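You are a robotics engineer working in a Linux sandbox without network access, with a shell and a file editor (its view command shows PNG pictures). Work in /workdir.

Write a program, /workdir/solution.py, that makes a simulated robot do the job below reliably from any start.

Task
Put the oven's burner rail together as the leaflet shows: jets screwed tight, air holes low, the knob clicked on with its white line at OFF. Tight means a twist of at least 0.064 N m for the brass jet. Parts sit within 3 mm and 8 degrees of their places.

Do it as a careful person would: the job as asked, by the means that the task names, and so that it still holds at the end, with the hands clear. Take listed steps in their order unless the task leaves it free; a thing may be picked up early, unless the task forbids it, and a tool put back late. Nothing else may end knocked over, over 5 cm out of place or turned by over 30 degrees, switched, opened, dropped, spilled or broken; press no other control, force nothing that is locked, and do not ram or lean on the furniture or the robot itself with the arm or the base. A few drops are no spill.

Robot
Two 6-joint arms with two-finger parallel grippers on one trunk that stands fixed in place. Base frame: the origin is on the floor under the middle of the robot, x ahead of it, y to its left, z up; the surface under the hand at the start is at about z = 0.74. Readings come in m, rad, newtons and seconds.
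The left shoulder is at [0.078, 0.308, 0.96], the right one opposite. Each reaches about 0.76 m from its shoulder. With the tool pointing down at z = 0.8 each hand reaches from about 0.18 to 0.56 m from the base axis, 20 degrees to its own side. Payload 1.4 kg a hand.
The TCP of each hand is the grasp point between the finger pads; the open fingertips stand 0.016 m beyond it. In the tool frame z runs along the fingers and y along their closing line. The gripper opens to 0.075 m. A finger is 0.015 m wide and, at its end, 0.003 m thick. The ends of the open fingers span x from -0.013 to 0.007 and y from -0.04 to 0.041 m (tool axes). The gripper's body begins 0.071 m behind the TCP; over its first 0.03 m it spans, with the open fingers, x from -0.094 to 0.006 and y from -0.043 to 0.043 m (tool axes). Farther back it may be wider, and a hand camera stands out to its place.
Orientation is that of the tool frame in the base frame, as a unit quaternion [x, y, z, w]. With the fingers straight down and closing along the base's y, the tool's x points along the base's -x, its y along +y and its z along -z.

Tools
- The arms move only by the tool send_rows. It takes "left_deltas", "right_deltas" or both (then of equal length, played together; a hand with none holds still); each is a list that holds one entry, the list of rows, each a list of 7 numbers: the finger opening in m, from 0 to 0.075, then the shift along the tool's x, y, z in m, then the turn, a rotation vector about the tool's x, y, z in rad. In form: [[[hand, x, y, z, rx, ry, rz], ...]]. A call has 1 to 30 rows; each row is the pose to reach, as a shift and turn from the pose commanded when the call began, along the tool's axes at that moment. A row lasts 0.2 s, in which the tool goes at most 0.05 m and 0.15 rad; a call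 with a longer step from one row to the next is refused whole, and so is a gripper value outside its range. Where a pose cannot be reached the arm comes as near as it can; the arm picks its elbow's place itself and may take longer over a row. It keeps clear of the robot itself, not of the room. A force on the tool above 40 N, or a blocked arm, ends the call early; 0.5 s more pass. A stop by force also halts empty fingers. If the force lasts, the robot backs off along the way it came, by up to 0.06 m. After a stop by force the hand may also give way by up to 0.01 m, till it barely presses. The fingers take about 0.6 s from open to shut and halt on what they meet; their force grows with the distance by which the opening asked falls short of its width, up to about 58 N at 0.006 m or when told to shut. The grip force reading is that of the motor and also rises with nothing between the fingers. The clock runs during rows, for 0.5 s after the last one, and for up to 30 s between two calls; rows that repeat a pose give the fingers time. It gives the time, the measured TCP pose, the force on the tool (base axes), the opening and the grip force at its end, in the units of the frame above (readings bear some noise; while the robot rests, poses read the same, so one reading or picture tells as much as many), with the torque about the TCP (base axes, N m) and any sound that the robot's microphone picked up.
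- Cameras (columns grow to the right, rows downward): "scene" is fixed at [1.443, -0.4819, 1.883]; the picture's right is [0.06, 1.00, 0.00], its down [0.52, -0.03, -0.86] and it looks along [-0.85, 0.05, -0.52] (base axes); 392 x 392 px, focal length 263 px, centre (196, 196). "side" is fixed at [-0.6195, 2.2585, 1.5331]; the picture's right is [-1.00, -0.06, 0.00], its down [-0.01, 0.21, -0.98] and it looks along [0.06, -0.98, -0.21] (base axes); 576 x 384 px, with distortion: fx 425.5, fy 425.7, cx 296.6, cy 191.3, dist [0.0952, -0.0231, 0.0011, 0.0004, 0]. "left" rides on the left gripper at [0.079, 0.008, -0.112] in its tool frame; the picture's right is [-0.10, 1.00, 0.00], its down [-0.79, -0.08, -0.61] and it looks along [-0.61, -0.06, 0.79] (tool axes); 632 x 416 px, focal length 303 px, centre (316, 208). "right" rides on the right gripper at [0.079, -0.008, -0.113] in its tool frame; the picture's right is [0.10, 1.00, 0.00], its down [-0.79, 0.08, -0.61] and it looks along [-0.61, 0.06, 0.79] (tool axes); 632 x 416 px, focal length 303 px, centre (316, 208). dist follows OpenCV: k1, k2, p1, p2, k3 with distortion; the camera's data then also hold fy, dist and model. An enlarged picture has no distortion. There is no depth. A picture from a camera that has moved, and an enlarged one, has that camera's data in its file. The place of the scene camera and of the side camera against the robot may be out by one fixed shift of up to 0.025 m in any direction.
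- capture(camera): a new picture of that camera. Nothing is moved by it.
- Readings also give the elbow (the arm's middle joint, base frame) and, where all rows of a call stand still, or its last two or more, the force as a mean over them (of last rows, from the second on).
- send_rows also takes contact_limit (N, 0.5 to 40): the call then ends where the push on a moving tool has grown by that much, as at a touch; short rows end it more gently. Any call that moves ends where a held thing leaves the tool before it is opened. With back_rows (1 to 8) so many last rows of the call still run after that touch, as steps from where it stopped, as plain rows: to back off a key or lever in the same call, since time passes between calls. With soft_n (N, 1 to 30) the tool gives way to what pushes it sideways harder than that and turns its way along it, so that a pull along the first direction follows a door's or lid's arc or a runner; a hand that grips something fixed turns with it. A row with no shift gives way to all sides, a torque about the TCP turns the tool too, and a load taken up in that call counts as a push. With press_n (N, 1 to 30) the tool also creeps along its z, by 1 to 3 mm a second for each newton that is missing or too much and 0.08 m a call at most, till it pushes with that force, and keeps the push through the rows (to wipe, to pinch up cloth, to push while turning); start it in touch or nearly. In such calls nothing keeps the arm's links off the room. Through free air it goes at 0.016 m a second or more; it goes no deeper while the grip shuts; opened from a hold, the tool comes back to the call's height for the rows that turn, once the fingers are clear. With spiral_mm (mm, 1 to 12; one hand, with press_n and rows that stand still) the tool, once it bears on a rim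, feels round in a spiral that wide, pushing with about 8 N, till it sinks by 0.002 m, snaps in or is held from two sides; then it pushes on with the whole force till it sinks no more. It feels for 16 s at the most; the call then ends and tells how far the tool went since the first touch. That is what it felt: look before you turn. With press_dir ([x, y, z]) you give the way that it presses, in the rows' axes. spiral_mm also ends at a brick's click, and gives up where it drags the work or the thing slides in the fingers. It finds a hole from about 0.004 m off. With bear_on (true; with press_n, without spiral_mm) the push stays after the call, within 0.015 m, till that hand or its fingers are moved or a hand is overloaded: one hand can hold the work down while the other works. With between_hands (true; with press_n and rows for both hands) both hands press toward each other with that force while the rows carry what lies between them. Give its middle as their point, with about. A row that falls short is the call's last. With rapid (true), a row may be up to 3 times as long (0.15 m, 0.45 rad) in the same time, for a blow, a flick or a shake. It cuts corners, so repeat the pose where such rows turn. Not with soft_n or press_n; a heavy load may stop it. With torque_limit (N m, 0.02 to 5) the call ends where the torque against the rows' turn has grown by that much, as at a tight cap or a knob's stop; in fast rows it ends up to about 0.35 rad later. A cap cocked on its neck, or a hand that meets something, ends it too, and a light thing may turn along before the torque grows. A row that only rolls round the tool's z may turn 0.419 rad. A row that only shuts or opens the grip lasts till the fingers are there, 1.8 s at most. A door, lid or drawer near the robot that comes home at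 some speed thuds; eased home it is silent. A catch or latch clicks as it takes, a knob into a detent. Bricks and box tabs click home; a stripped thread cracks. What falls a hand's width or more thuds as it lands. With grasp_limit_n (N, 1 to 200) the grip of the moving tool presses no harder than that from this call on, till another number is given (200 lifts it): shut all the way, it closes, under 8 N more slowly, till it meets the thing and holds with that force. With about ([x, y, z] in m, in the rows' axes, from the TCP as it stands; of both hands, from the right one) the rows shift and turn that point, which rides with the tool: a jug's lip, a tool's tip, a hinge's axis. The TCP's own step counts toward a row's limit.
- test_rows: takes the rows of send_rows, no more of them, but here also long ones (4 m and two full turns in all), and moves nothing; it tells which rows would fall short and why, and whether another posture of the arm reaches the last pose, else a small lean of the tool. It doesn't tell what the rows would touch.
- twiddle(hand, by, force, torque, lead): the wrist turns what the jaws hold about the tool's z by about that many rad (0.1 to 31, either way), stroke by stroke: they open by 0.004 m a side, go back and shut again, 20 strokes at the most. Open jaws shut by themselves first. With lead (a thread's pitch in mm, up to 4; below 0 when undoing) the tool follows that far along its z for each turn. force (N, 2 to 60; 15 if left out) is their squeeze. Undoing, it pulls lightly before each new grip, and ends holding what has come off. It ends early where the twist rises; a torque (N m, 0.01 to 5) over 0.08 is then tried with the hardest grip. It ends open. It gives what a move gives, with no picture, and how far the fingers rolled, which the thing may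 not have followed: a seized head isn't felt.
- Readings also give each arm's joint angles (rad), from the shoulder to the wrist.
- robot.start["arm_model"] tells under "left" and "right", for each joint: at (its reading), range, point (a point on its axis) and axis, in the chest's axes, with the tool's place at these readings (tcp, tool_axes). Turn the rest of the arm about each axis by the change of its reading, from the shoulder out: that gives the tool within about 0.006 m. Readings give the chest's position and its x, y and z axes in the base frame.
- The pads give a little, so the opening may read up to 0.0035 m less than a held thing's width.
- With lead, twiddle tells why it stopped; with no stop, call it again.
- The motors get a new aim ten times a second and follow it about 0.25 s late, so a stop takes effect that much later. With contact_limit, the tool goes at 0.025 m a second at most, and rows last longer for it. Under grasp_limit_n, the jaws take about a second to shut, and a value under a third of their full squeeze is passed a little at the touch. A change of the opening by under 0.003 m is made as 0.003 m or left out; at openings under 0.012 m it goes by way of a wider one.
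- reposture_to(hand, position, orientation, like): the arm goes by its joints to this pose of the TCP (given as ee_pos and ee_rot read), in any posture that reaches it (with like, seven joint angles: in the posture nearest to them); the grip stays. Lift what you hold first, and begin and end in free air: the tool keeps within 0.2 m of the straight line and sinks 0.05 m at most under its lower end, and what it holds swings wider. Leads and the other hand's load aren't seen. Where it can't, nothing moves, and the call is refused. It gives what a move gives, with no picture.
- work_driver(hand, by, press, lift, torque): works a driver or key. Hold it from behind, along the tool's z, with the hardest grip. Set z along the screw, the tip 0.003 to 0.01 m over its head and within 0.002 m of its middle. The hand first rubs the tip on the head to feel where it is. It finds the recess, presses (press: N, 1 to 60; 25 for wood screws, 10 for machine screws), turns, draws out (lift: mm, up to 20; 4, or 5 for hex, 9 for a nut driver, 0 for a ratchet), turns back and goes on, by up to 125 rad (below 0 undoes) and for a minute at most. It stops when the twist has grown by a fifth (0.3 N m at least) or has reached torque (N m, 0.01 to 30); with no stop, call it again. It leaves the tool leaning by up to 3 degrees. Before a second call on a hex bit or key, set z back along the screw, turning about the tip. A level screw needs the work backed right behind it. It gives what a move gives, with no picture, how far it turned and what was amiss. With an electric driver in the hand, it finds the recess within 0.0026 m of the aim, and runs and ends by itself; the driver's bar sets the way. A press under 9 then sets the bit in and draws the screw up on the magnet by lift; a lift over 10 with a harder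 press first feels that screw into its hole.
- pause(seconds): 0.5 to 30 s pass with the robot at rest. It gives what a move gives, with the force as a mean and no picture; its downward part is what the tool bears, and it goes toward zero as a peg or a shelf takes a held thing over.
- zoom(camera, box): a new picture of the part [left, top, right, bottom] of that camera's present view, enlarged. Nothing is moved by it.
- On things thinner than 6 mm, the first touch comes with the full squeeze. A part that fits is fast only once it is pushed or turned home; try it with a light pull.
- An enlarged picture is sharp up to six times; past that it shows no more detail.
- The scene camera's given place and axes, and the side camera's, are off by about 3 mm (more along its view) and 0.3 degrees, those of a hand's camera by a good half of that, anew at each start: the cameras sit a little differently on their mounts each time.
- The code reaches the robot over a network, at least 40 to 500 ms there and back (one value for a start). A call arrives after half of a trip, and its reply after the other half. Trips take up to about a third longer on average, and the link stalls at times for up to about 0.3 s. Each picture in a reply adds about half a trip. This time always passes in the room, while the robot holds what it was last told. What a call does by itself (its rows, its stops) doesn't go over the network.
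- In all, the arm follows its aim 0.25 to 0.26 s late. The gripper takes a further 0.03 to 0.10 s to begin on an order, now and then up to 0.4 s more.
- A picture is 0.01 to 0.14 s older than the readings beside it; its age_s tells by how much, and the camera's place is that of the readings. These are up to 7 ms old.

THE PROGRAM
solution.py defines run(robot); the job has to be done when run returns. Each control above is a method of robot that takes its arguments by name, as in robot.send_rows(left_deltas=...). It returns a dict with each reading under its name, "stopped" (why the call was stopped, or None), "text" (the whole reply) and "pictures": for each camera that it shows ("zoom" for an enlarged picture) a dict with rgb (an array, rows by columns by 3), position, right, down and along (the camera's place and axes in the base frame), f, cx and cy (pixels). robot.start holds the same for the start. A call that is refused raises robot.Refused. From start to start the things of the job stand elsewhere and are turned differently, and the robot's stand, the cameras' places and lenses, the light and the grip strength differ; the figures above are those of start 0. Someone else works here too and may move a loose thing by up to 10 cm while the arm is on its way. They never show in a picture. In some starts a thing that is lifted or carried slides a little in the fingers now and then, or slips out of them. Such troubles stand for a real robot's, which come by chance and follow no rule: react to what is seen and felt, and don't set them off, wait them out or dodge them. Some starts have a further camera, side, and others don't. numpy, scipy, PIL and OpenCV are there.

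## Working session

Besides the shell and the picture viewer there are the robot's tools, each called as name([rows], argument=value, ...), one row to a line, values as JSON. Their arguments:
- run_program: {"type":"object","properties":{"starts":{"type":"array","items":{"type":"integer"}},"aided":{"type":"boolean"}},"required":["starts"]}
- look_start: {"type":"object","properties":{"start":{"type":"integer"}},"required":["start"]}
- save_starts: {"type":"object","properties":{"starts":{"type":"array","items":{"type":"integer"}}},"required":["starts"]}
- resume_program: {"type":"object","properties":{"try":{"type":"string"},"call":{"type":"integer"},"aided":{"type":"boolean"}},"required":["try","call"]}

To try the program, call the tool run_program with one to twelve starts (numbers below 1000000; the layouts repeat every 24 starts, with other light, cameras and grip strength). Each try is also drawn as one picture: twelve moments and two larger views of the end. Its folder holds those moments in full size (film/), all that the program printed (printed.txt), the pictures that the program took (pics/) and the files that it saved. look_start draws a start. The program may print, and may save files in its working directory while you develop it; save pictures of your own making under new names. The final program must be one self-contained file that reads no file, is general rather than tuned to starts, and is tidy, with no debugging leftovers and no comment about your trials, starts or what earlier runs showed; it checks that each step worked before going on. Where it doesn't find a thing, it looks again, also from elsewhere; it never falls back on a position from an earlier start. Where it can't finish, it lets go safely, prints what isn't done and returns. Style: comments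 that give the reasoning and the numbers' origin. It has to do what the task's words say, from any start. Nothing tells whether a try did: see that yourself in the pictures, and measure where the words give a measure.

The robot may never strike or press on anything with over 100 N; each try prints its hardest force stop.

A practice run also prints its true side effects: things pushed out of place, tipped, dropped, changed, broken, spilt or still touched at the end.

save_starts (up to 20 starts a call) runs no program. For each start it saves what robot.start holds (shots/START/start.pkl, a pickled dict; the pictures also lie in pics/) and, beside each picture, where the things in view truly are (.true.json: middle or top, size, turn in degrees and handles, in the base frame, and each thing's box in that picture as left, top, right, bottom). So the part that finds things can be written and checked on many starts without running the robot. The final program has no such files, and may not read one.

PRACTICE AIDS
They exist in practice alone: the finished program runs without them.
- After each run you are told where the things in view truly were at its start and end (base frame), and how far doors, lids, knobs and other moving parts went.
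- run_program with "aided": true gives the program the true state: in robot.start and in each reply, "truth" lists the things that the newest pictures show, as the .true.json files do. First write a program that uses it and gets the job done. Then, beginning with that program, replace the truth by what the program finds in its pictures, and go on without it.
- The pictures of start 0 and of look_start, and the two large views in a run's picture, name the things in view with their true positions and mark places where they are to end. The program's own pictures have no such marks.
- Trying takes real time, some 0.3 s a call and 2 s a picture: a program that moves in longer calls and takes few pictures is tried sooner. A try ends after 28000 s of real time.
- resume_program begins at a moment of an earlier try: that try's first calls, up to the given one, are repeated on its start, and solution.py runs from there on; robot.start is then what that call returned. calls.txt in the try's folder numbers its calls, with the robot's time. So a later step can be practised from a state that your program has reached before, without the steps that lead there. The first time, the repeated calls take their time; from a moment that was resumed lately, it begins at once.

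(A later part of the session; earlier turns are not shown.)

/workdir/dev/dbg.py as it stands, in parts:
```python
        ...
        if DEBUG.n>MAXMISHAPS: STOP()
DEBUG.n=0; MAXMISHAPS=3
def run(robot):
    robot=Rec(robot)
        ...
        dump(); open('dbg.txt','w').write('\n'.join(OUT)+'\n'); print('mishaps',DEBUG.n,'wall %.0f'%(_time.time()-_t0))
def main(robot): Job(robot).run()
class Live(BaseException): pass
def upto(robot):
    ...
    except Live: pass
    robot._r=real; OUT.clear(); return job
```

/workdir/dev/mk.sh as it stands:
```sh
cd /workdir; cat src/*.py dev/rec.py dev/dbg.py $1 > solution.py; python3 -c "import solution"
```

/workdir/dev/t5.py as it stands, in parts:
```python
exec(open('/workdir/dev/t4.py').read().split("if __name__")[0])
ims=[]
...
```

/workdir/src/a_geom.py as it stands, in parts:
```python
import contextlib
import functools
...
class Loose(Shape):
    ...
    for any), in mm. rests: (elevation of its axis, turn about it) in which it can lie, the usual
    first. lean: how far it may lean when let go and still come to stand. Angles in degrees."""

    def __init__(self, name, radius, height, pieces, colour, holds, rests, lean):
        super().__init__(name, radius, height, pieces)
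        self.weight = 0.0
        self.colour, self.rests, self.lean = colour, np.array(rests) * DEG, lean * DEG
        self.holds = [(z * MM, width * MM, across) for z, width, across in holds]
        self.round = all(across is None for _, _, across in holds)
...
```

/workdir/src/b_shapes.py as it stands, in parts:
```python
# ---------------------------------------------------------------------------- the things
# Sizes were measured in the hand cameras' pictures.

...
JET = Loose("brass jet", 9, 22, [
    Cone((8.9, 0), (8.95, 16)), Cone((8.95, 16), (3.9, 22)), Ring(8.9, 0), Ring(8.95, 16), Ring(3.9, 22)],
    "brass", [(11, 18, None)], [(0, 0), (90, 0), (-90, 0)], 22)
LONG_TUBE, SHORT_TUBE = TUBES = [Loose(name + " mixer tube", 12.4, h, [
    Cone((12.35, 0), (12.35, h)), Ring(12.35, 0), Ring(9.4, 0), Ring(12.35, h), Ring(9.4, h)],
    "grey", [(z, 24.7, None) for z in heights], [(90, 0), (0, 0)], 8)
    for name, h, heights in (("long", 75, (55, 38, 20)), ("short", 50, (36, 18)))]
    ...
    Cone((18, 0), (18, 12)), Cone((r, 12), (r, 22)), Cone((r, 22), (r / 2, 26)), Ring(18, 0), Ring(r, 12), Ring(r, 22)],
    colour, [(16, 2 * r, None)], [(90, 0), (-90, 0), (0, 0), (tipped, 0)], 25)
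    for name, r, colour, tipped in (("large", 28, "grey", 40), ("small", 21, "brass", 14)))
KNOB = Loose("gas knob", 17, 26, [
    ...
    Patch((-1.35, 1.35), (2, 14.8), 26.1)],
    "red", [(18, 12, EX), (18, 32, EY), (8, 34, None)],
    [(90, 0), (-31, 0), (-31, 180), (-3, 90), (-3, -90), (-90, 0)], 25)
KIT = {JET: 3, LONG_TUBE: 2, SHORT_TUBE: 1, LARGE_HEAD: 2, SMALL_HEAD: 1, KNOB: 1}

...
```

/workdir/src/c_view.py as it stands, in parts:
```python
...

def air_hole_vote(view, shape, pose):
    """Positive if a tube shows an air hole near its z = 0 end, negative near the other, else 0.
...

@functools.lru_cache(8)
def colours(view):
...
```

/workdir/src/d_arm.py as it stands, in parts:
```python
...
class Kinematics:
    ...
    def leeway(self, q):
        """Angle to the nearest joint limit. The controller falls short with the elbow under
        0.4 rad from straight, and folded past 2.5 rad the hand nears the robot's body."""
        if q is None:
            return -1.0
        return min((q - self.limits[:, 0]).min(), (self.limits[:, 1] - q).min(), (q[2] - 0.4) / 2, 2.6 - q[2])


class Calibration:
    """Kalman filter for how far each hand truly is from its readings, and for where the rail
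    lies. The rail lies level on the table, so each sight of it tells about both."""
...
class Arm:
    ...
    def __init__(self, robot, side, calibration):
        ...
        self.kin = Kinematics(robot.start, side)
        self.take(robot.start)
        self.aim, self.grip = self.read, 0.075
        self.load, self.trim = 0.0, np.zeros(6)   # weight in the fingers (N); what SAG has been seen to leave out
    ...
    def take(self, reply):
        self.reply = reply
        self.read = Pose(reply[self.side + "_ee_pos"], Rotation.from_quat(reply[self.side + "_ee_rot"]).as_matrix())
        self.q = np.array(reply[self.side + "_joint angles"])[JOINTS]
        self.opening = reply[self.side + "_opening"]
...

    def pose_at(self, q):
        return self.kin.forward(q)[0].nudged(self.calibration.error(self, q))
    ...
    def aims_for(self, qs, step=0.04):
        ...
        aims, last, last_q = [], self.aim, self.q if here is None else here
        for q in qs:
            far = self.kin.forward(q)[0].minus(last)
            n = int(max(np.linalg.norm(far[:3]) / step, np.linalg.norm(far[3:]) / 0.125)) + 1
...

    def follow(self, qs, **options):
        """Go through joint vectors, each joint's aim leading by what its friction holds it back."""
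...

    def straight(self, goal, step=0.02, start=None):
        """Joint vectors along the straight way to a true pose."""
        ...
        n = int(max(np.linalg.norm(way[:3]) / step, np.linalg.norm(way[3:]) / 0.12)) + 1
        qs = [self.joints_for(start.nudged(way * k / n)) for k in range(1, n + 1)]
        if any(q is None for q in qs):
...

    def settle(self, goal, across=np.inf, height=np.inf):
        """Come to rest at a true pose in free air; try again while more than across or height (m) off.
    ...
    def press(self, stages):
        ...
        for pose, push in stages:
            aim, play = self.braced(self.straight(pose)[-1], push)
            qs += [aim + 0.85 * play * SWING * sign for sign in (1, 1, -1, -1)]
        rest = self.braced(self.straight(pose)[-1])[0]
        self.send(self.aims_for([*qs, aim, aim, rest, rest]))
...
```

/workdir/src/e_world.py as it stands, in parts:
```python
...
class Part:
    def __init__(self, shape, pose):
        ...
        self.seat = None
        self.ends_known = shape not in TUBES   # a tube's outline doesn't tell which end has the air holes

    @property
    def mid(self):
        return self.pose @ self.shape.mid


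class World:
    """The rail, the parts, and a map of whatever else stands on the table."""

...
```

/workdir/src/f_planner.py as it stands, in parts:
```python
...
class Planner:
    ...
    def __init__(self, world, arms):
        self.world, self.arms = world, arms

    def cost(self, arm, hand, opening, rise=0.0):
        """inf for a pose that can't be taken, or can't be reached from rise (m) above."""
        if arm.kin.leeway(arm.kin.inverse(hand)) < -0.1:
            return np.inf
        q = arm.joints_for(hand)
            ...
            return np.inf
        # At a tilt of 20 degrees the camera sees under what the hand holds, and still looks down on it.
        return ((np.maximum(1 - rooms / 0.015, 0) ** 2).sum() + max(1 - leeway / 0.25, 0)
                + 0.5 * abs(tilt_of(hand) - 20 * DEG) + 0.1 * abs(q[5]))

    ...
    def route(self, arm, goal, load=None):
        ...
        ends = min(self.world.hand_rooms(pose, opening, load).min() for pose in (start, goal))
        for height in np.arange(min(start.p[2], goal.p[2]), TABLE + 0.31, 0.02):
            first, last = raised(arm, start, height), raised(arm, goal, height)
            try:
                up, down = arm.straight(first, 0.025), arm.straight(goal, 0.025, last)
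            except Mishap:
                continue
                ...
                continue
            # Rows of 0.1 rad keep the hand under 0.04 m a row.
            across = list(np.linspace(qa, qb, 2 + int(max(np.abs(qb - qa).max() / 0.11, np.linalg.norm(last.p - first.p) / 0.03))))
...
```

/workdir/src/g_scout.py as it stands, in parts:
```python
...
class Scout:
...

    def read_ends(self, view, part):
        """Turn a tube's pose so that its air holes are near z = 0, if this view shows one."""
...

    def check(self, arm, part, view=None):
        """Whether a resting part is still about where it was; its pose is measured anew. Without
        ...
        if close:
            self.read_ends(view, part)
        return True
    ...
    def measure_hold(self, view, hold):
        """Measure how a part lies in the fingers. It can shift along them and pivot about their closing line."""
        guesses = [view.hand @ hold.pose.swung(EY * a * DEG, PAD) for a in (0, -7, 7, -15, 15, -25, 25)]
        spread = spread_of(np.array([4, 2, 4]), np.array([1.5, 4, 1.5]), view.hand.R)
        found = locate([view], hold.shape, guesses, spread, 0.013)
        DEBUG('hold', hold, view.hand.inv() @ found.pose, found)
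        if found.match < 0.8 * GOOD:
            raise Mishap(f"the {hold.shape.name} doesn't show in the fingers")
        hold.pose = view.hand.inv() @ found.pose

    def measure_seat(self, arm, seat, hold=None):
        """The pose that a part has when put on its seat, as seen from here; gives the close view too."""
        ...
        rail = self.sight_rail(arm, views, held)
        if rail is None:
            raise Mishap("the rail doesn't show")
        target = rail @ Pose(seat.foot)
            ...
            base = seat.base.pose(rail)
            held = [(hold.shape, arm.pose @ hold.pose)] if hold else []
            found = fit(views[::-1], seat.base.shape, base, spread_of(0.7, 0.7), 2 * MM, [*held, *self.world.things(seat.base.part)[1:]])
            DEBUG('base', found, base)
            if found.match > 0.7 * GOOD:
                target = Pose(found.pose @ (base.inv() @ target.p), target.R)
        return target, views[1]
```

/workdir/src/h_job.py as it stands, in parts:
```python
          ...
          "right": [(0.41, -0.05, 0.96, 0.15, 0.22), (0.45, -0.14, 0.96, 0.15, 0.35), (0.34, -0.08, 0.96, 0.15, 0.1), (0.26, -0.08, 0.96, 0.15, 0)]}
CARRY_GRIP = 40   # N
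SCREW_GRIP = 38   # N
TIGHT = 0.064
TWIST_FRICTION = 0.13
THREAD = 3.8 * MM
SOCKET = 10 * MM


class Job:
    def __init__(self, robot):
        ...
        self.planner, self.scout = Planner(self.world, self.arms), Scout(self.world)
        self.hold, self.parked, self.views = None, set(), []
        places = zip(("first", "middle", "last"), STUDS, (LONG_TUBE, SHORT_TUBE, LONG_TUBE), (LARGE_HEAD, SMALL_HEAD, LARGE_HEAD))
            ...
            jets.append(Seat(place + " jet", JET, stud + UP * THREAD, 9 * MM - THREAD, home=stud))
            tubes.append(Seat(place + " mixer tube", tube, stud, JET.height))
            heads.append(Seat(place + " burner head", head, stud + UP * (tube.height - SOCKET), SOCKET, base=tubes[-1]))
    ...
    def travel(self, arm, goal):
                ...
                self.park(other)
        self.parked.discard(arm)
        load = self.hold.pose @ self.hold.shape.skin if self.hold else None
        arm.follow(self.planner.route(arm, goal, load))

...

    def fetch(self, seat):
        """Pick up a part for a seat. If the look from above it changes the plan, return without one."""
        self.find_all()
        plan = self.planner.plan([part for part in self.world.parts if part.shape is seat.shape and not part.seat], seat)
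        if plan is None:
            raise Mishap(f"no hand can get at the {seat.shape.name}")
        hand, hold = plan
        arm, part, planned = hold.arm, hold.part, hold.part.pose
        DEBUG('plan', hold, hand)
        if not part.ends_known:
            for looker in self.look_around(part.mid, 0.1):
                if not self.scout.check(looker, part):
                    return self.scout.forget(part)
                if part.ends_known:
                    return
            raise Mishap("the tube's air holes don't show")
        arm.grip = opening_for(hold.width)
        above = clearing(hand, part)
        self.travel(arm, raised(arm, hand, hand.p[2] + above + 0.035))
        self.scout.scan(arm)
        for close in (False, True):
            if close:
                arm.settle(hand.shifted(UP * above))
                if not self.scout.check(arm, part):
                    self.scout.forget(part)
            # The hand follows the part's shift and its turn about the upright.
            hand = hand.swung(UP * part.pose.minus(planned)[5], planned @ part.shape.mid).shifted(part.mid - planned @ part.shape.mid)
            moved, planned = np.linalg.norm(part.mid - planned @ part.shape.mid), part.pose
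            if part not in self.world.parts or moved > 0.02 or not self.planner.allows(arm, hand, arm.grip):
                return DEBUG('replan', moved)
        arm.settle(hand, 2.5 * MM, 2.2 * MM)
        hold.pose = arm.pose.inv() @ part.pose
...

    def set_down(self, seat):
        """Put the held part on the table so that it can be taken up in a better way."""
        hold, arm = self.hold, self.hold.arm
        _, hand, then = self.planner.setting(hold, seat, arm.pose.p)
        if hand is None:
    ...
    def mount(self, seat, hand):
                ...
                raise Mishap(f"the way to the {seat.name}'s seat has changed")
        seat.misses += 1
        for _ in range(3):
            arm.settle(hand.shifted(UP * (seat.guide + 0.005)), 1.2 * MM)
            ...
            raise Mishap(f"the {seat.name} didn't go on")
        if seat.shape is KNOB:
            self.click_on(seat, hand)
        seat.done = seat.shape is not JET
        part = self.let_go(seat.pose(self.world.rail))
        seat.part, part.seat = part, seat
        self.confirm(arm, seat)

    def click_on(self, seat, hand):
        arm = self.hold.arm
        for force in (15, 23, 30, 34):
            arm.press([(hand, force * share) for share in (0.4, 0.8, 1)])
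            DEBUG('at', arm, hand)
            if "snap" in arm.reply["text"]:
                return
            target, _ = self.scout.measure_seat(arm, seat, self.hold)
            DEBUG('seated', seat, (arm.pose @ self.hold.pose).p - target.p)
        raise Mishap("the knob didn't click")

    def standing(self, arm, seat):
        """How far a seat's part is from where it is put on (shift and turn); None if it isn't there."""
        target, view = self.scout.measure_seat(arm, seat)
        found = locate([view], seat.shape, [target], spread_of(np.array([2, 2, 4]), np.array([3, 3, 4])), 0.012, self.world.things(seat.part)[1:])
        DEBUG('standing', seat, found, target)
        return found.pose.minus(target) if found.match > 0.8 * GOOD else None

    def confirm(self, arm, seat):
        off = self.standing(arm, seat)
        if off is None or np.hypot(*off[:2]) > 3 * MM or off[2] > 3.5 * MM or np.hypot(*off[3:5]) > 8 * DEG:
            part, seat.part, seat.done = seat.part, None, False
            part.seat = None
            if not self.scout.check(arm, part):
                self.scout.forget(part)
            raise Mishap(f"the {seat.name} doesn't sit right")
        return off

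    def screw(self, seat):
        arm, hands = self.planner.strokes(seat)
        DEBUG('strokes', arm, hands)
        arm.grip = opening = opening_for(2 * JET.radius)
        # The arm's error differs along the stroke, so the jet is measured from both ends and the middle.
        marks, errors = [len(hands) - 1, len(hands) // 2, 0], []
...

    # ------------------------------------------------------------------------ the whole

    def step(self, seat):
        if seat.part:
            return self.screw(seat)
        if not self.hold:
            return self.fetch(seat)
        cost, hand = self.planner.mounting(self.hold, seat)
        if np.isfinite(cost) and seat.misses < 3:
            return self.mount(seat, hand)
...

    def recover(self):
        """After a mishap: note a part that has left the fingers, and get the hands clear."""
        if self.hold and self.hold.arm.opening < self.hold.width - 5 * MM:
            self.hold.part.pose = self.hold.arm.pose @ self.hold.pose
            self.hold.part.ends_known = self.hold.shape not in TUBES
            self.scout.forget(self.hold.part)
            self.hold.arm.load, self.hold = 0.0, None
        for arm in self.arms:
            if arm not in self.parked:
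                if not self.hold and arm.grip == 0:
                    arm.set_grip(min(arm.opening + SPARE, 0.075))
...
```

```bash
cd /workdir; cp -r src /tmp/src_029; cat > /tmp/p.py <<'E'
exec(open('/workdir/dev/ed.py').read())
# shapes
sub(A,'''    first. lean: how far it may lean when let go and still come to stand. Angles in degrees."""

    def __init__(self, name, radius, height, pieces, colour, holds, rests, lean):
        super().__init__(name, radius, height, pieces)
        self.weight = 0.0
        self.colour, self.rests, self.lean = colour, np.array(rests) * DEG, lean * DEG
''','''    first. lean: how far it may lean when let go and still come to stand. Angles in degrees.
    weight: in N. flip: the half turn that only a mark on the part tells, if there is one."""

    def __init__(self, name, radius, height, pieces, holds, rests, lean, weight, flip=None):
        super().__init__(name, radius, height, pieces)
        self.rests, self.lean, self.weight, self.flip = np.array(rests) * DEG, lean * DEG, weight, flip
''')
sub(B,"# Sizes were measured in the hand cameras' pictures.","# Sizes were measured in the hand cameras' pictures, weights by how far they make the arm sag.")
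sub(B,'''Ring(8.9, 0), Ring(8.95, 16), Ring(3.9, 22)],
    "brass", [(11, 18, None)], [(0, 0), (90, 0), (-90, 0)], 22)''','''Ring(8.9, 0), Ring(8.95, 16), Ring(3.9, 22)],
    [(11, 18, None)], [(0, 0), (90, 0), (-90, 0)], 22, 0.3)''')
sub(B,'''    "grey", [(z, 24.7, None) for z in heights], [(90, 0), (0, 0)], 8)''','''    [(z, 24.7, None) for z in heights], [(90, 0), (0, 0)], 8, h / 80, Pose(UP * h * MM, turn(EX * np.pi)))''')
sub(B,'''    colour, [(16, 2 * r, None)], [(90, 0), (-90, 0), (0, 0), (tipped, 0)], 25)
    for name, r, colour, tipped in (("large", 28, "grey", 40), ("small", 21, "brass", 14)))''','''    [(16, 2 * r, None)], [(90, 0), (-90, 0), (0, 0), (tipped, 0)], 25, weight)
    for name, r, tipped, weight in (("large", 28, 40, 1.5), ("small", 21, 14, 1.0)))''')
sub(B,'''    "red", [(18, 12, EX)''','''    [(18, 12, EX)''')
sub(B,'''(-90, 0)], 25)
KIT''','''(-90, 0)], 25, 0.1, Pose(R=turn(UP * np.pi)))
KIT''')
# marks
between(C,'def air_hole_vote','@functools.lru_cache(8)','''def air_hole(view, shape, pose):
    """How dark a spot a tube shows where its air holes should be. Steel looks the same all along
    its length, so a hole is what differs from 7.5 mm up and down."""
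    eye = pose.inv() @ view.eye.p
    rim = np.array([level(heading(eye) + a) for a in np.arange(-66, 67, 3) * DEG]) * shape.radius
    X = pose @ (rim + UP * (AIR_HOLE + np.array([-7.5, 7.5, -1.5, 0, 1.5])[:, None, None] * MM))
    below, above, *hole = view.sample(view.blurred(0.9), view.pixels(X)).mean(-1)
    dark = np.minimum(below, above) - np.mean(hole, axis=0) - np.abs(below - above)
    seen = view.open_to(X.reshape(-1, 3)).reshape(5, -1).all(0)
    return ndimage.uniform_filter1d(np.maximum(dark, 0) * seen, 5, mode="constant").max()


def white_line(view, shape, pose):
    """How much more green than 3 mm to either side the red knob shows where its white line should be."""
    X = pose @ (np.array([[(x, y, 26.2) for y in range(5, 13)] for x in np.arange(-4.5, 4.6, 0.5)]) * MM)
    green = view.sample(view.blurred(0.9), view.pixels(X))[..., 1]
    seen = view.open_to(X.reshape(-1, 3), [(shape, pose)]).reshape(green.shape).all(0)
    return max(((green[6:-6] - np.maximum(green[:-12], green[12:])) * seen).mean(1).max(), 0)


def mark_vote(view, shape, pose):
    """1 if a part's mark clearly shows where this pose has it, -1 if at the other end, else 0."""
    if shape.flip is None:
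        return 0
    here, there = ((white_line if shape is KNOB else air_hole)(view, shape, p) for p in (pose, pose @ shape.flip))
    return int(np.sign(here - there)) * (max(here, there) > 0.2 + 2 * min(here, there))


''')
sub(E,'''        self.ends_known = shape not in TUBES   # a tube's outline doesn't tell which end has the air holes
''','''        self.votes = int(shape.flip is None)   # how many more views have borne the pose out than its flip
''')
sub(E,'''        return self.pose @ self.shape.mid
''','''        return self.pose @ self.shape.mid

    def count(self, vote):
        self.votes = int(np.clip(self.votes + vote, -2, 2))
''')
between(G,'    def read_ends','    def check','''    def read_mark(self, view, part):
        """The outline doesn't tell where a tube's air holes or the knob's white line are; the mark does."""
        part.count(mark_vote(view, part.shape, part.pose))
        DEBUG('vote', part, part.votes)
        if part.votes < 0:
            part.pose, part.votes = part.pose @ part.shape.flip, -part.votes

''')
sub(G,'self.read_ends','self.read_mark',0)
between(G,'        guesses = [view.hand @ hold.pose.swung','        DEBUG(\'hold\'','''        spread = spread_of(np.array([4, 2, 4]), np.array([1.5, 4, 1.5]), view.hand.R)
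        fits = {a: locate([view], hold.shape, [view.hand @ hold.pose.swung(EY * a * DEG, PAD)], spread, 0.013)
                for a in (0, -8, 8, -16, 16, -26, 26)}
        # Reflections on a short part can mimic a pivot, so one has to match clearly better.
        found = fits[max(fits, key=lambda a: fits[a].match - 0.005 * abs(a))]
''')
sub(G,'''        hold.pose = view.hand.inv() @ found.pose
''','''        hold.pose = view.hand.inv() @ found.pose
        hold.part.count(mark_vote(view, hold.shape, found.pose))
''')
between(G,'        if rail is None:\n            raise Mishap("the rail doesn','            DEBUG(\'base\'','''        held = [(hold.shape, arm.pose @ hold.pose)] if hold else []
        if rail is None:
            # A tilted hand may see no more than the bar's end: too little to find the rail, enough to place it.
            found = fit(views, RAIL, self.world.rail, spread_of(4, 1), 8 * MM, [*held, *self.world.things(RAIL)])
            DEBUG('rail', found)
            if found.match < 0.8 * GOOD:
                raise Mishap("the rail doesn't show")
            rail = found.pose
        target = rail @ Pose(seat.foot)
        if seat.base:
            # What the part goes onto is measured itself: a tube has play on its jet, and its mouth is far above the rail.
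            base = seat.base.pose(rail)
            others = [*held, *self.world.things(seat.base.part)[1:]]
            found = fit(views[::-1], seat.base.shape, base, spread_of(0.7, 0.7), 2 * MM, others)
''')
# arm
sub(D,'''0.4 rad from straight, and folded past 2.5 rad the hand nears the robot's body."""''','''0.4 rad from straight; the last two bounds were fitted to where test_rows finds that the
        arm would meet the robot's body."""''')
sub(D,'''(q[2] - 0.4) / 2, 2.6 - q[2])''','''(q[2] - 0.4) / 2,
                   2.6 - q[2], 2.6 - q[:3] @ (1, 0.6, 0.65))

    def within_limits(self, q):
        return np.clip(q, self.limits[:, 0] + 0.01, self.limits[:, 1] - 0.01)''')
sub(D,'''        for q in qs:
            far = self''','''        for q in map(self.kin.within_limits, qs):
            far = self''')
sub(D,'''        self.take(robot.start)
''','''        self.snapped = False   # whether a click has been heard
        self.take(robot.start)
''')
sub(D,'''        self.reply = reply
''','''        self.reply = reply
        self.snapped |= "snap" in reply.get("text", "")
''')
sub(D,'''    def pose_at(self, q):''','''    def reach(self, pose):
        q = self.joints_for(pose)
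        if q is None:
            raise Mishap("the way is out of reach")
        return self.kin.within_limits(q)

    def pose_at(self, q):''')
between(D,'    def follow','    def straight','''    def follow(self, qs, push=0.0, **options):
        """Go through joint vectors, each joint's aim leading by what its friction holds it back.
        A downward push (N) is taken off again at the end."""
        leads = 0.85 * np.clip(np.diff([self.kin.inverse(self.read), *qs], axis=0) / 0.004, -1, 1)
        aims = [self.braced(q, push) for q in qs] + [self.braced(qs[-1])] * (2 if push else 1)
        return self.send(self.aims_for([q + play * leads[min(k, len(qs) - 1)] for k, (q, play) in enumerate(aims)]), **options)

''')
between(D,'        qs = [self.joints_for(start.nudged','    def settle','''        return [self.reach(start.nudged(way * k / n)) for k in range(1, n + 1)]

''')
sub(D,'''self.braced(self.straight(pose)[-1], push)''','''self.braced(self.reach(pose), push)''')
sub(D,'''self.braced(self.straight(pose)[-1])[0]''','''self.braced(self.reach(pose))[0]''')
# planner
sub(F,'''        self.world, self.arms = world, arms
''','''        self.world, self.arms = world, arms
        self.troubled = []   # (arm, joint vector) at which something has gone wrong
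''')
sub(F,'''        if arm.kin.leeway(arm.kin.inverse(hand)) < -0.1:
            return np.inf''','''        if hand.p[0] < 0.205 or arm.kin.leeway(arm.kin.inverse(hand)) < -0.1:   # nearer, the hand meets the trunk
            return np.inf''')
sub(F,'''        # At a tilt of 20 degrees the camera sees under what the hand holds, and still looks down on it.
        return ((np.maximum(1 - rooms / 0.015, 0) ** 2).sum() + max(1 - leeway / 0.25, 0)
''','''        trouble = sum(max(1.5 - 2.5 * np.abs(q - bad).max(), 0) for user, bad in self.troubled if user is arm)
        # At a tilt of 20 degrees the camera sees under what the hand holds, and still looks down on it.
        return ((np.maximum(1 - rooms / 0.015, 0) ** 2).sum() + max(1 - leeway / 0.25, 0) + trouble
''')
sub(F,'''        for height in np.arange(min(start.p[2], goal.p[2]), TABLE + 0.31, 0.02):''','''        lowest = min(start.p[2], goal.p[2])
        if load is None and np.linalg.norm(start.p - goal.p) > 0.08:
            lowest = max(lowest, TABLE + 0.11)   # clear of a long tube, should someone have moved one
        for height in np.arange(lowest, TABLE + 0.31, 0.02):''')
between(F,'            try:\n                up, down','            # Rows of 0.1','''            try:
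                up, down, qb = arm.straight(first, 0.025), arm.straight(goal, 0.025, last), arm.reach(last)
            except Mishap:
                continue
            qa = up[-1]
''')
E
python3 /tmp/p.py; python3 - <<'E'
exec(open('/workdir/dev/t9.py').read().split("if __name__")[0])
for h in H:
    if 'knob' in h[2] or 'tube' in h[2]:
        v=V(h); sh=SH[h[2]]; f=locate([v],sh,[v.hand@Pose(*h[7])],spread_of(np.array([4,2,4]),np.array([1.5,4,1.5]),v.hand.R),0.013)
        fn=white_line if sh is KNOB else air_hole
        print(h[0][-2:],h[1],h[2][:2],'%.2f %.2f'%(fn(v,sh,f.pose),fn(v,sh,f.pose@sh.flip)),mark_vote(v,sh,f.pose),end=' | ')
E
```

```text
50 43 ga 0.29 0.01 1 | 50 46 ga 0.28 0.01 1 | 50 50 ga 0.29 0.01 1 | 50 53 ga 0.29 0.01 1 | 50 161 lo 0.48 0.00 1 | 50 164 lo 0.38 0.00 1 | 50 169 lo 0.24 0.01 1 | 55 40 ga 0.00 0.00 0 | 55 43 ga 0.00 0.00 0 | 55 48 ga 0.00 0.00 0 | 55 51 ga 0.00 0.01 0 | 55 177 lo 0.62 0.00 1 | 55 180 lo 0.72 0.00 1 | 55 187 lo 0.86 0.00 1 | 55 191 lo 0.41 0.00 1 | 55 209 lo 0.23 0.00 1 | 55 214 lo 0.71 0.00 1 | 55 219 lo 0.85 0.00 1 | 57 48 ga 0.00 0.34 -1 | 57 51 ga 0.00 0.31 -1 | 57 56 ga 0.00 0.30 -1 | 57 59 ga 0.00 0.29 -1 | 57 165 lo 0.37 0.00 1 | 57 168 lo 0.36 0.00 1 | 57 173 lo 0.00 0.00 0 | 59 40 ga 0.42 0.00 1 | 59 43 ga 0.47 0.00 1 | 59 47 ga 0.48 0.00 1 | 59 53 ga 0.49 0.00 1 | 59 60 ga 0.46 0.00 1 | 59 63 ga 0.48 0.00 1 | 62 58 ga 0.08 0.00 0 | 62 61 ga 0.09 0.00 0 | 62 65 ga 0.25 0.00 1 | 62 68 ga 0.10 0.00 0 | 65 40 ga 0.00 0.00 0 | 65 43 ga 0.00 0.00 0 | 65 50 ga 0.00 0.01 0 | 65 53 ga 0.00 0.00 0 | 
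```

```bash
cd /workdir; python3 - <<'E'
exec(open('/workdir/dev/t9.py').read().split("if __name__")[0])
ims=[]
for h in H:
    if (h[0][-2:],h[1]) in (('55',43),('62',61),('65',43),('50',46)):
        v=V(h); sh=SH[h[2]]; f=locate([v],sh,[v.hand@Pose(*h[7])],spread_of(np.array([4,2,4]),np.array([1.5,4,1.5]),v.hand.R),0.013)
        ims.append(draw(v,[(sh,f.pose)]))
sheet(ims,4,0.55,'/tmp/a.png')
E
```

```text
(no output)
```

View /tmp/a.png

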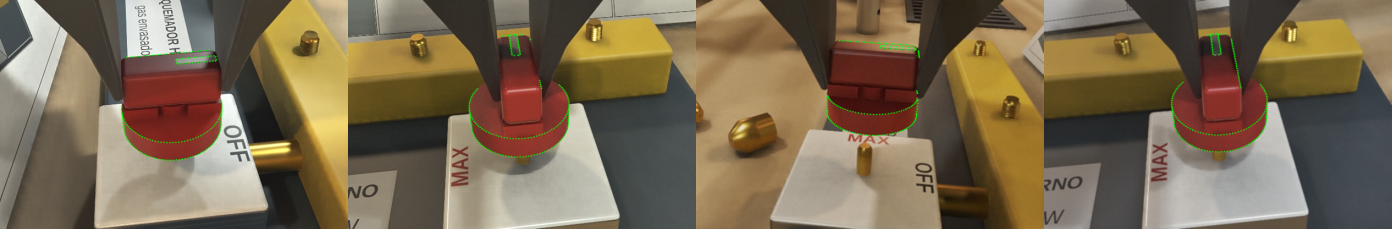

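```bash
cd /workdir; cat > /tmp/p.py <<'E'
exec(open('/workdir/dev/ed.py').read())
sub(C,'''    return max(((green[6:-6] - np.maximum(green[:-12], green[12:])) * seen).mean(1).max(), 0)''',
'''    # Doubled, since the line is often in the hand's shadow.
    return 2 * max(((green[6:-6] - np.maximum(green[:-12], green[12:])) * seen).mean(1).max(), 0)''')
between(H,'CARRY_GRIP','class Job','''CARRY_GRIP = 40     # N
SCREW_GRIP = 38     # N; the pads then slip on a jet at 0.2 to 0.6 N m, which its thread bears
TWIST = 0.15        # N m beyond the wrist's friction: over twice the 0.064 that counts as tight
THREAD = 3.8 * MM   # how far a jet sinks in its three turns
SOCKET = 10 * MM    # how far a tube reaches into a burner head


''')
sub(H,'''        self.hold, self.parked, self.views = None, set(), []''','''        self.hold, self.parked, self.views, self.bound_for = None, set(), [], None''')
sub(H,'''stud, JET.height))''','''stud, JET.height, base=jets[-1]))''')
sub(H,'''        self.parked.discard(arm)
''','''        self.parked.discard(arm)
        self.bound_for = arm, arm.reach(goal)
''')
between(H,'    def fetch','        arm.grip = opening_for(hold.width)\n        above','''    def fetch(self, seat):
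        """Pick up a part for a seat or, if none can be got at, the part that stands nearest to one."""
        self.find_all()
        loose = [part for part in self.world.parts if not part.seat]
        wanted = [part for part in loose if part.shape is seat.shape]
        plan = self.planner.plan(wanted, seat)
        for part in sorted(set(loose) - set(wanted), key=lambda part: min(np.linalg.norm(part.mid - w.mid) for w in wanted))[:3]:
            plan = plan or self.planner.plan([part], self.seat_for(part.shape))
        if plan is None:
            raise Mishap(f"no hand can get at the {seat.shape.name}")
        DEBUG('plan', plan[1], plan[0])
        part = plan[1].part
        if part.votes or part.shape is KNOB and elevation(part.pose) < 75 * DEG:
            return self.pick(*plan)
        for arm in self.look_around(part.mid, 0.1):
            if not self.scout.check(arm, part):
                return self.scout.forget(part)
            if part.votes:
                return
        raise Mishap(f"which way round the {part.shape.name} is doesn't show")

    def seat_for(self, shape):
        return next(seat for seat in self.seats if seat.shape is shape and not seat.part)

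    def pick(self, hand, hold):
        """Grasp a part and lift it; but if the look from above it spoils the plan, leave it."""
        arm, part, planned = hold.arm, hold.part, hold.part.pose
''')
between(H,'''            hand = hand.swung(UP * part.pose.minus''','        arm.settle(hand, 2.5','''            shift, turned = part.mid - planned @ part.shape.mid, part.pose.minus(planned)[3:]
            hand, planned = hand.swung(UP * turned[2], part.mid - shift).shifted(shift), part.pose
            changed = part not in self.world.parts or np.linalg.norm(shift) > 0.02 or np.linalg.norm(turned) > 30 * DEG
            if changed or not self.planner.allows(arm, hand, arm.grip):
                return DEBUG('replan', shift, turned)
''')
sub(H,'''    def set_down(self, seat):
        """Put the held part on the table so that it can be taken up in a better way."""
        hold, arm = self.hold, self.hold.arm
''','''    def set_down(self):
        """Put the held part on the table so that it can be taken up in a better way."""
        hold, arm, seat = self.hold, self.hold.arm, self.seat_for(self.hold.shape)
''')
sub(H,'''        seat.misses += 1
''','''        if hold.part.votes <= 0:
            seat.misses = MISSES
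            raise Mishap(f"the {seat.name} may be the wrong way round")
        seat.misses += 1
''')
sub(H,'SOCKET = 10 * MM ','MISSES = 3          # after so many vain visits to its seat, a part is set down and taken anew\nSOCKET = 10 * MM ')
between(H,'''        if seat.shape is KNOB:
            self.click_on''','    # ------------------------------------------------------------------------ the whole','''        if seat.shape is KNOB:
            # It may be on without a click having been heard, so whatever happens it is let go, not pulled at.
            with contextlib.suppress(Mishap):
                self.click_on(hand)
        seat.done = seat.shape is not JET
        seat.part, hold.part.seat = hold.part, seat
        self.let_go(seat.pose(self.world.rail))
        self.confirm(seat, arm)

    def click_on(self, hand):
        """The knob's spring clip takes at 18 to 28 N; the push grows until it does."""
        arm, arm.snapped = self.hold.arm, False
        for force in (18, 24, 30, 34):
            if not arm.snapped:
                arm.press([(hand, force * share) for share in (0.4, 0.8, 1)])
                DEBUG('at', arm, hand)

    def standing(self, seat, arm):
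        """Where a seat's part is put on, and how far above that it is; None unless it sits squarely there."""
        try:
            target, view = self.scout.measure_seat(arm, seat)
        except Mishap:
            return None
        spread = spread_of(np.array([2, 2, 4]), np.array([3, 3, 4]))
        found = locate([view], seat.shape, [target], spread, 0.012, self.world.things(seat.part)[1:])
        DEBUG('standing', seat, found, target)
        off = found.pose.minus(target)
        seat.part.count(mark_vote(view, seat.shape, found.pose))
        highest = (seat.home - seat.foot)[2] * seat.done + (2.5 if seat.shape is JET or seat.shape is KNOB else 3.5) * MM
        square = np.hypot(*off[:2]) < 3 * MM and off[2] < highest and np.hypot(*off[3:5]) < 8 * DEG
        return (target.p, off[2]) if found.match > 0.8 * GOOD and square and seat.part.votes > 0 else None

    def confirm(self, seat, arm=None):
        """Make sure that a seat's part sits right. It counts as loose again only if three views agree."""
        arms = itertools.chain([arm] if arm else [], self.look_around(seat.part.mid, 0.1))
        for arm in itertools.islice(arms, 3):
            if seen := self.standing(seat, arm):
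                return seen
        part, seat.part, seat.done = seat.part, None, False
        part.seat = None
        if not arm or not self.scout.check(arm, part):
            self.scout.forget(part)
        raise Mishap(f"the {seat.name} doesn't sit right")

    def aligned(self, seat, arm, hands):
        """Hand poses about a jet, corrected by sight. The arm's error differs along the stroke,
        so the jet is measured from both ends and the middle."""
        marks, sights = [len(hands) - 1, len(hands) // 2, 0], []
        for k in marks:
            self.travel(arm, hands[k].shifted(UP * 0.025))
            seen = self.standing(seat, arm)
            if not seen:
                self.confirm(seat)
                raise Mishap(f"the {seat.name} doesn't show from where it is to be turned")
            sights.append((arm.q, arm.pose.inv() @ seen[0]))
        errors = [arm.pose_at(q) @ point - self.world.rail @ seat.foot for q, point in sights]
        DEBUG('errors', errors)
        shifts = np.vander(np.arange(len(hands)), 3) @ np.polyfit(marks, errors, 2)
        return [hand.shifted(shift) for hand, shift in zip(hands, shifts)]

    def screw(self, seat):
        """Turn a jet stroke by stroke until it stops one stroke and, gripped anew, the next at its start."""
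        arm, hands = self.planner.strokes(seat)
        DEBUG('strokes', arm, hands)
        arm.grip = opening = opening_for(2 * JET.radius)
        hands = self.aligned(seat, arm, hands)
        forth, start = [arm.reach(hand) for hand in hands], hands[0]
        trim, stopped, tight = np.zeros(3), False, False
        # The thread takes three turns; five allow for strokes that slip.
        for _ in range(int(5 * 2 * np.pi / STROKE_STEP / (len(hands) - 1)) + 2):
            off = arm.pose.p - start.p
            if np.hypot(*off[:2]) > 4.5 * MM or abs(off[2]) > 3.5 * MM:
                arm.settle(start, 3 * MM, 3 * MM)
            arm.set_grip(0, SCREW_GRIP)
            DEBUG('stroke0', arm, start)
            if abs(arm.opening - 2 * JET.radius) > 4 * MM:
                arm.set_grip(opening)
                break
            # Unless it bears down, the wandering arm may lift the jet off before the thread has caught.
            before, stopped = stopped, arm.follow(forth[1:], push=2.5, torque_limit=TWIST)
            reached = np.argmin(np.linalg.norm(forth - arm.q, axis=1))
            DEBUG('stroke1', arm, hands[reached], stopped, int(reached))
            arm.set_grip(opening)
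            if tight := before and stopped and reached <= 3:
                break
            arm.follow([arm.reach(hands[k].shifted(trim + UP * min(k, 3) * MM)) for k in range(reached, -1, -1)])
            # The way back ends about as far off each time, so that is allowed for.
            trim = np.clip(trim + 0.6 * (start.p - arm.pose.p), -8 * MM, 8 * MM)
        self.rise(arm, 0.03)
        _, height = self.confirm(seat, arm)
        if not tight or height > -0.4 * THREAD:
            raise Mishap(f"the {seat.name} isn't down and tight")
        seat.done = True

''')
between(H,'    def step','    def recover','''    def step(self, seat):
        if self.hold:
            cost, hand = self.planner.mounting(self.hold, seat) if self.hold.shape is seat.shape else (np.inf, None)
            return self.mount(seat, hand) if np.isfinite(cost) and seat.misses < MISSES and not seat.part else self.set_down()
        return self.screw(seat) if seat.part else self.fetch(seat)

''')
s=open(H).read(); i=s.index('    def recover'); open(H,'w').write(s[:i]+'''    def recover(self):
        """After a mishap: shun its pose, note a part that has left the fingers, and get the hands clear."""
        if self.bound_for:
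            self.planner.troubled.append(self.bound_for)
        if self.hold and self.hold.arm.opening < self.hold.width - 5 * MM:
            self.hold.part.pose = self.hold.arm.pose @ self.hold.pose
            self.scout.forget(self.hold.part)
            self.hold.arm.load, self.hold = 0.0, None
        for arm in self.arms:
            if arm not in self.parked:
                with contextlib.suppress(Mishap):
                    if not self.hold and arm.grip == 0:
                        arm.set_grip(min(arm.opening + SPARE, 0.075))
                    self.rise(arm, float(np.clip(TABLE + 0.2 - arm.pose.p[2], 0, 0.035)))

    def take_stock(self):
        self.survey()
        self.find_all()
        self.world.carve(self.views)

    def inspect(self):
        """See that the finished rail is whole. A head at its height vouches for the tube under it."""
        for seat in self.seats[-4:]:
            try:
                self.confirm(seat)
            except Mishap:
                if seat.base and not seat.part:
                    self.confirm(seat.base)
                raise

    def run(self):
        """Take the next open step until none is left. Gives the last mishap if one step fails too often."""
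        tries, inspected = collections.Counter(), False
        while not inspected:
            seat = next((seat for seat in self.seats if not seat.done), None)
            tries[seat] += 1
            try:
                if self.world.table is None:
                    self.take_stock()
                elif seat:
                    self.step(seat)
                else:
                    self.inspect()
                    inspected = True
                if tries[seat] > PATIENCE and not inspected:
                    raise Mishap("no way was found")
            except Mishap as mishap:
                DEBUG('mishap', mishap)
                self.recover()
                if tries[seat] > PATIENCE:
                    return mishap
        return None

    def withdraw(self):
        """Put down what is still held, and take both hands out of the way."""
        with contextlib.suppress(Mishap):
            if self.hold:
                self.set_down()
        with contextlib.suppress(Mishap):
            if self.hold:   # with no better place for it, it is lowered onto whatever lies below
                arm, pose = self.hold.arm, self.hold.arm.pose @ self.hold.pose
                drop = (pose @ self.hold.shape.skin)[:, 2].min() - self.world.floor(pose.p)
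                arm.follow(arm.straight(arm.pose.shifted(-UP * drop)), contact_limit=10)
        with contextlib.suppress(Mishap):
            if self.hold:
                self.let_go(self.hold.arm.pose @ self.hold.pose)
        for arm in self.arms:
            with contextlib.suppress(Mishap):
                self.park(arm)


def run(robot):
    job = Job(robot)
    trouble = job.run()
    job.withdraw()
    if trouble:
        undone = ", ".join(seat.name for seat in job.seats if not seat.done) or "the last look over the rail"
        print(f"Stopped: {trouble}. Not done: {undone}.")
    else:
        print("The burner rail is put together.")
''')
sub(H,'SOCKET = 10 * MM ','PATIENCE = 30       # steps for one seat; it takes 2 to 7 when all goes well\nSOCKET = 10 * MM ')
sub(H,'MISSES = 3          # after so many vain visits to its seat, a part is set down and taken anew\nPATIENCE = 30       # steps for one seat; it takes 2 to 7 when all goes well\nSOCKET = 10 * MM    # how far a tube reaches into a burner head\n','SOCKET = 10 * MM    # how far a tube reaches into a burner head\nMISSES = 3          # after so many vain visits to its seat, a part is set down and taken anew\nPATIENCE = 30       # steps for one seat; it takes 2 to 7 when all goes well\n')
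sub(A,'import contextlib','import collections\nimport contextlib')
sub('dev/dbg.py','def run(robot):','_run=run\ndef run(robot):')
sub('dev/dbg.py','def main(robot): Job(robot).run()','def main(robot): _run(robot)')
sub('dev/dbg.py','MAXMISHAPS=3','MAXMISHAPS=9')
sub('dev/t4.py',"    return job\n","    W.table=Delaunay(np.concatenate([pose@shape.skin for shape,pose in W.things()])[:,:2])\n    return job\n")
E
python3 /tmp/p.py; sh dev/mk.sh; (OMP_NUM_THREADS=1 python3 dev/t4.py 0 1 2 3 4 5 6 7 8 9 10 11 > /tmp/o1 2>&1 & OMP_NUM_THREADS=1 python3 dev/t4.py 12 13 14 15 16 17 18 19 20 21 22 23 >/tmp/o2 2>&1; wait); cat /tmp/o1 /tmp/o2 | awk '{n=gsub(/>s/,">s"); print $1,$2,"sets",n, (/NO|LOOP/)?$0:""}' | cut -c1-400
```

```text
Still running in the background as job /tmp/bash_jobs.1000/dc9a6d168d10 (pid 5721).
```

```bash
cat /tmp/o1 /tmp/o2 | awk '{n=gsub(/>s/,">s"); print $1,$2,"sets",n, (/NO|LOOP/)?$0:""}' | cut -c1-400
```

```text
0 92s sets 4 0 92s  | L-109/40>s15/-32 L45/20>M-20/20 Sl165/10 | R117/35>s-90/-38 L-30/20>M-35/20 Sl150/28 | L5/20>s-135/20 L45/40>s45/-32 R120/20>M25/20 Sr165/10 | L0/20>M-22/20 | L-90/28>M-27/28 | L75/35>M-37/35 | R15/45>M44/45 | R90/28>M44/28 | R0/20>M27/20 | NOPLAN knob
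1 111s sets 4 
2 856s sets 9 2 856s  | L46/-32>s30/40 L30/20>M-26/20 Sl165/10 | L85/45>s60/-38 L15/10>M-11/10 Sl165/-0 | L46/-38>s30/40 L30/20>M4/20 Sl165/-0 | L-15/20>M-21/20 | L105/20>M-4/20 | L-45/20>M6/20 | L-75/20>M-22/20 | L-30/20>M0/20 | L-135/20>M-6/20 | L25/35>s75/-38 L-105/20>s0/20 L-0/20>s0/20 L0/20>s0/20 L0/20>s0/20 L0/20>s0/20 LOOP
12 93s sets 5 
13 126s sets 5 
14 75s sets 6 
15 137s sets 4 
16 141s sets 6 
17 77s sets 3 
18 93s sets 4 
19 117s sets 5 
20 82s sets 3 
```

```bash
cd /workdir; kill -- -$(cat /tmp/bash_jobs.1000/dc9a6d168d10/pid); cat > dev/t10.py <<'E'
exec(open('/workdir/dev/t4.py').read().split("if __name__")[0])
for st in map(int,sys.argv[1:]):
    job=from_truth(st); W,P=job.world,job.planner; W.parts=[]
    for s in job.seats[:9]:
        s.done=True; W.parts.append(Part(s.shape,s.pose(W.rail)))
    seat=job.seats[9]; pose=W.rail@Pose(seat.foot); res=[]
    for arm in job.arms:
      for h,w,across in KNOB.holds:
        azs=AZIMUTHS if across is None else heading(np.cross(pose.R@across,UP))+np.array([0,np.pi])
        for a in azs:
          for t in TILTS:
            R=pointing(a,t); hand=Pose(pose@(UP*h)-R@PAD,R)
            lw=arm.kin.leeway(arm.joints_for(hand)); lw2=arm.kin.leeway(arm.joints_for(hand.shifted(UP*0.035)))
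            room=W.hand_rooms(hand,opening_for(w)).min()
            if lw>-0.02 and room>-0.008: res.append((P.cost(arm,hand,opening_for(w),0.035),-room,'%s w%.0f az%.0f t%.0f lw%.2f %.2f room%.0f'%(arm.side[0],w*1e3,wrap(a)/DEG,t/DEG,lw,lw2,room*1e3)))
    print(st,len(res),sum(np.isfinite(r[0]) for r in res))
    for c,_,s in sorted(res)[:12]: print('  %.2f'%c,s)
E
python3 dev/t10.py 2 21
```

```text
2 31 0
  inf l w34 az90 t-45 lw0.13 0.11 room-2
  inf l w34 az90 t-32 lw0.23 0.21 room-4
  inf l w32 az94 t28 lw0.22 0.10 room-4
  inf l w34 az90 t-20 lw0.29 0.26 room-5
  inf l w32 az-86 t0 lw0.26 0.22 room-5
  inf l w32 az-86 t10 lw0.30 0.26 room-5
  inf l w32 az94 t35 lw0.11 -0.02 room-5
  inf l w34 az-105 t10 lw0.31 0.27 room-5
  inf l w34 az-90 t10 lw0.31 0.27 room-5
  inf l w34 az90 t-38 lw0.19 0.18 room-5
  inf l w34 az-90 t20 lw0.32 0.28 room-5
  inf l w32 az94 t40 lw0.01 -0.16 room-6
21 36 1
  2.83 l w34 az90 t-45 lw0.41 0.40 room0
  inf l w34 az0 t20 lw0.40 0.37 room-3
  inf l w32 az-85 t10 lw0.17 0.10 room-4
  inf l w34 az90 t-32 lw0.37 0.37 room-4
  inf l w34 az90 t-38 lw0.39 0.39 room-4
  inf l w34 az90 t-20 lw0.32 0.32 room-5
  inf l w34 az-75 t10 lw0.18 0.12 room-5
  inf l w34 az-105 t10 lw0.18 0.13 room-5
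  inf l w34 az-90 t10 lw0.18 0.12 room-5
  inf l w34 az-75 t20 lw0.33 0.29 room-5
  inf l w34 az-90 t20 lw0.28 0.23 room-5
  inf l w34 az-105 t20 lw0.20 0.15 room-6
```

```bash
cd /workdir; cat > dev/t10.py <<'E'
exec(open('/workdir/dev/t4.py').read().split("if __name__")[0])
for st in map(int,sys.argv[1:]):
    job=from_truth(st); W,P=job.world,job.planner; W.parts=[]
    for s in job.seats[:9]:
        s.done=True; W.parts.append(Part(s.shape,s.pose(W.rail)))
    seat=job.seats[9]; pose=W.rail@Pose(seat.foot); res=[]
    for arm in job.arms[:1]:
      for h,w,across in KNOB.holds[:2]:
        azs=AZIMUTHS if across is None else heading(np.cross(pose.R@across,UP))+np.array([0,np.pi])
        for a in azs:
          for t in TILTS[3:10]:
            R=pointing(a,t); hand=Pose(pose@(UP*h)-R@PAD,R)
            lw=arm.kin.leeway(arm.joints_for(hand)); lw2=arm.kin.leeway(arm.joints_for(hand.shifted(UP*0.035)))
            rooms=W.hand_rooms(hand,opening_for(w)); pts,needs=hand_skin(round(opening_for(w)/MM))
            g=np.min([s.gap(p.inv()@(hand@pts))-needs for s,p in W.things()],0); k=g.argmin()
            if lw>-0.3: print(st,'%s w%.0f az%.0f t%.0f lw%.2f %.2f room%.0f clutter%.0f'%(arm.side[0],w*1e3,wrap(a)/DEG,t/DEG,lw,lw2,g[k]*1e3,rooms[1]*1e3),np.round(pts[k]*1e3),'%.0f'%(needs[k]*1e3))
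E
python3 dev/t10.py 2
```

```text
2 l w12 az4 t10 lw0.30 0.25 room14 clutter-15 [  7. -15.  16.] 2
2 l w12 az4 t20 lw0.48 0.45 room1 clutter-13 [  7.  45. -66.] 6
2 l w12 az4 t28 lw0.60 0.58 room-9 clutter-3 [  7.  45. -66.] 6
2 l w12 az4 t35 lw0.69 0.67 room-6 clutter7 [  7.  45. -66.] 6
2 l w32 az94 t-20 lw0.33 0.30 room-10 clutter-1 [-22.  45. -66.] 6
2 l w32 az94 t-10 lw0.33 0.30 room-10 clutter-1 [-28.  49. -60.] 6
2 l w32 az94 t0 lw0.32 0.28 room-7 clutter-4 [-51.  49. -60.] 6
2 l w32 az94 t10 lw0.30 0.26 room-10 clutter-4 [-40.  46. -48.] 5
2 l w32 az94 t20 lw0.26 0.19 room-7 clutter-4 [-52.  43. -36.] 5
2 l w32 az94 t28 lw0.22 0.10 room-4 clutter-4 [-52.  43. -36.] 5
2 l w32 az94 t35 lw0.11 -0.02 room-5 clutter-5 [  7.  46. -48.] 5
2 l w32 az-86 t-20 lw0.12 0.04 room-8 clutter-12 [-80. -45. -85.] 8
2 l w32 az-86 t-10 lw0.21 0.16 room-6 clutter-12 [-94. -45. -66.] 8
2 l w32 az-86 t0 lw0.26 0.22 room-2 clutter-5 [-40. -43. -36.] 5
2 l w32 az-86 t10 lw0.30 0.26 room-4 clutter-5 [  7. -49. -60.] 5
2 l w32 az-86 t20 lw0.32 0.28 room-10 clutter-5 [  7. -49. -60.] 5
2 l w32 az-86 t28 lw0.33 0.29 room-10 clutter-5 [  7. -45. -66.] 6
2 l w32 az-86 t35 lw0.33 0.29 room-8 clutter-4 [ -7. -45. -66.] 6
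```

```bash
cd /workdir; python3 - <<'E'
exec(open('/workdir/dev/off.py').read())
seen={}
for st in range(24):
    T=truth(st); r=[t for t in T if t['name']=='burner rail'][0]
    for t in T:
        if t['name']=='leaflet': print(st,'%.3f'%(t['centre'][0]-r['centre'][0]),end='; ')
        seen.setdefault(t['name'],t)
print()
for k,t in seen.items():
    if k not in [s.name for s in KIT]: print({a:b for a,b in t.items() if a not in('box','handles')})
E
cat dev/t5.py; python3 dev/pic.py /tmp/a.png 2 1 029_start65:97 029_start50:4
```

```text
1 0.209; 2 0.192; 3 0.193; 5 0.194; 10 0.234; 11 0.238; 13 0.198; 14 0.201; 18 0.207; 20 0.220; 21 0.203; 23 0.225; 
{'name': 'burner rail', 'centre': [0.495, 0.022, 0.763], 'size': [0.271, 0.13, 0.047], 'yaw': -95.0, 'tilt': 0, 'foot_top_z': [0.74, 0.787]}
{'name': 'grill bar', 'centre': [0.365, 0.455, 0.75], 'size': [0.02, 0.19, 0.021], 'yaw': -90.0, 'tilt': 0, 'foot_top_z': [0.74, 0.761]}
{'name': 'grease cup', 'centre': [0.35, 0.65, 0.758], 'size': [0.04, 0.039, 0.035], 'yaw': -90.0, 'tilt': 0, 'foot_top_z': [0.74, 0.775]}
{'name': 'coal grate', 'centre': [0.561, 0.455, 0.751], 'size': [0.208, 0.142, 0.023], 'yaw': -90.0, 'tilt': 0, 'foot_top_z': [0.74, 0.763]}
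{'name': 'grease gutter', 'centre': [0.285, 0.75, 0.748], 'size': [0.21, 0.024, 0.016], 'yaw': -90.0, 'tilt': 0, 'foot_top_z': [0.74, 0.756]}
{'name': 'leaflet', 'centre': [0.745, 0.096, 0.873], 'size': [0.42, 0.193, 0.265], 'yaw': -94.0, 'tilt': 0, 'foot_top_z': [0.74, 1.005]}
exec(open('/workdir/dev/t4.py').read().split("if __name__")[0])
ims=[]
for st in map(int,sys.argv[1:]):
    R,W,A,views,o=surveyed(st); W.parts=from_truth(st).world.parts
    sh=W.rail.p[:2]-[t for t in truth(st) if t['name']=='burner rail'][0]['centre'][:2]
    for p in W.parts: p.pose=p.pose.shifted(np.r_[sh,0])
    W.carve(views)
    h=(W.clutter<0).sum(2); im=cv2.applyColorMap(np.clip(h*7,0,255).astype(np.uint8),cv2.COLORMAP_JET); im[h==0]=(200,200,200); im[(h==0)&~W.empty[:,:,0]]=(255,255,255)
    im=cv2.resize(im,None,fx=3,fy=3,interpolation=cv2.INTER_NEAREST)
    for s,p in W.things():
        for X in p@s.skin: cv2.circle(im,tuple(((X[1::-1]-W.CORNER[1::-1])*300+1).astype(int)),0,(0,0,0),1)
    im=im[::-1,::-1].copy(); cv2.putText(im,str(st),(3,14),0,.5,(255,255,255),2); ims.append(im)
sheet(ims,3)
```

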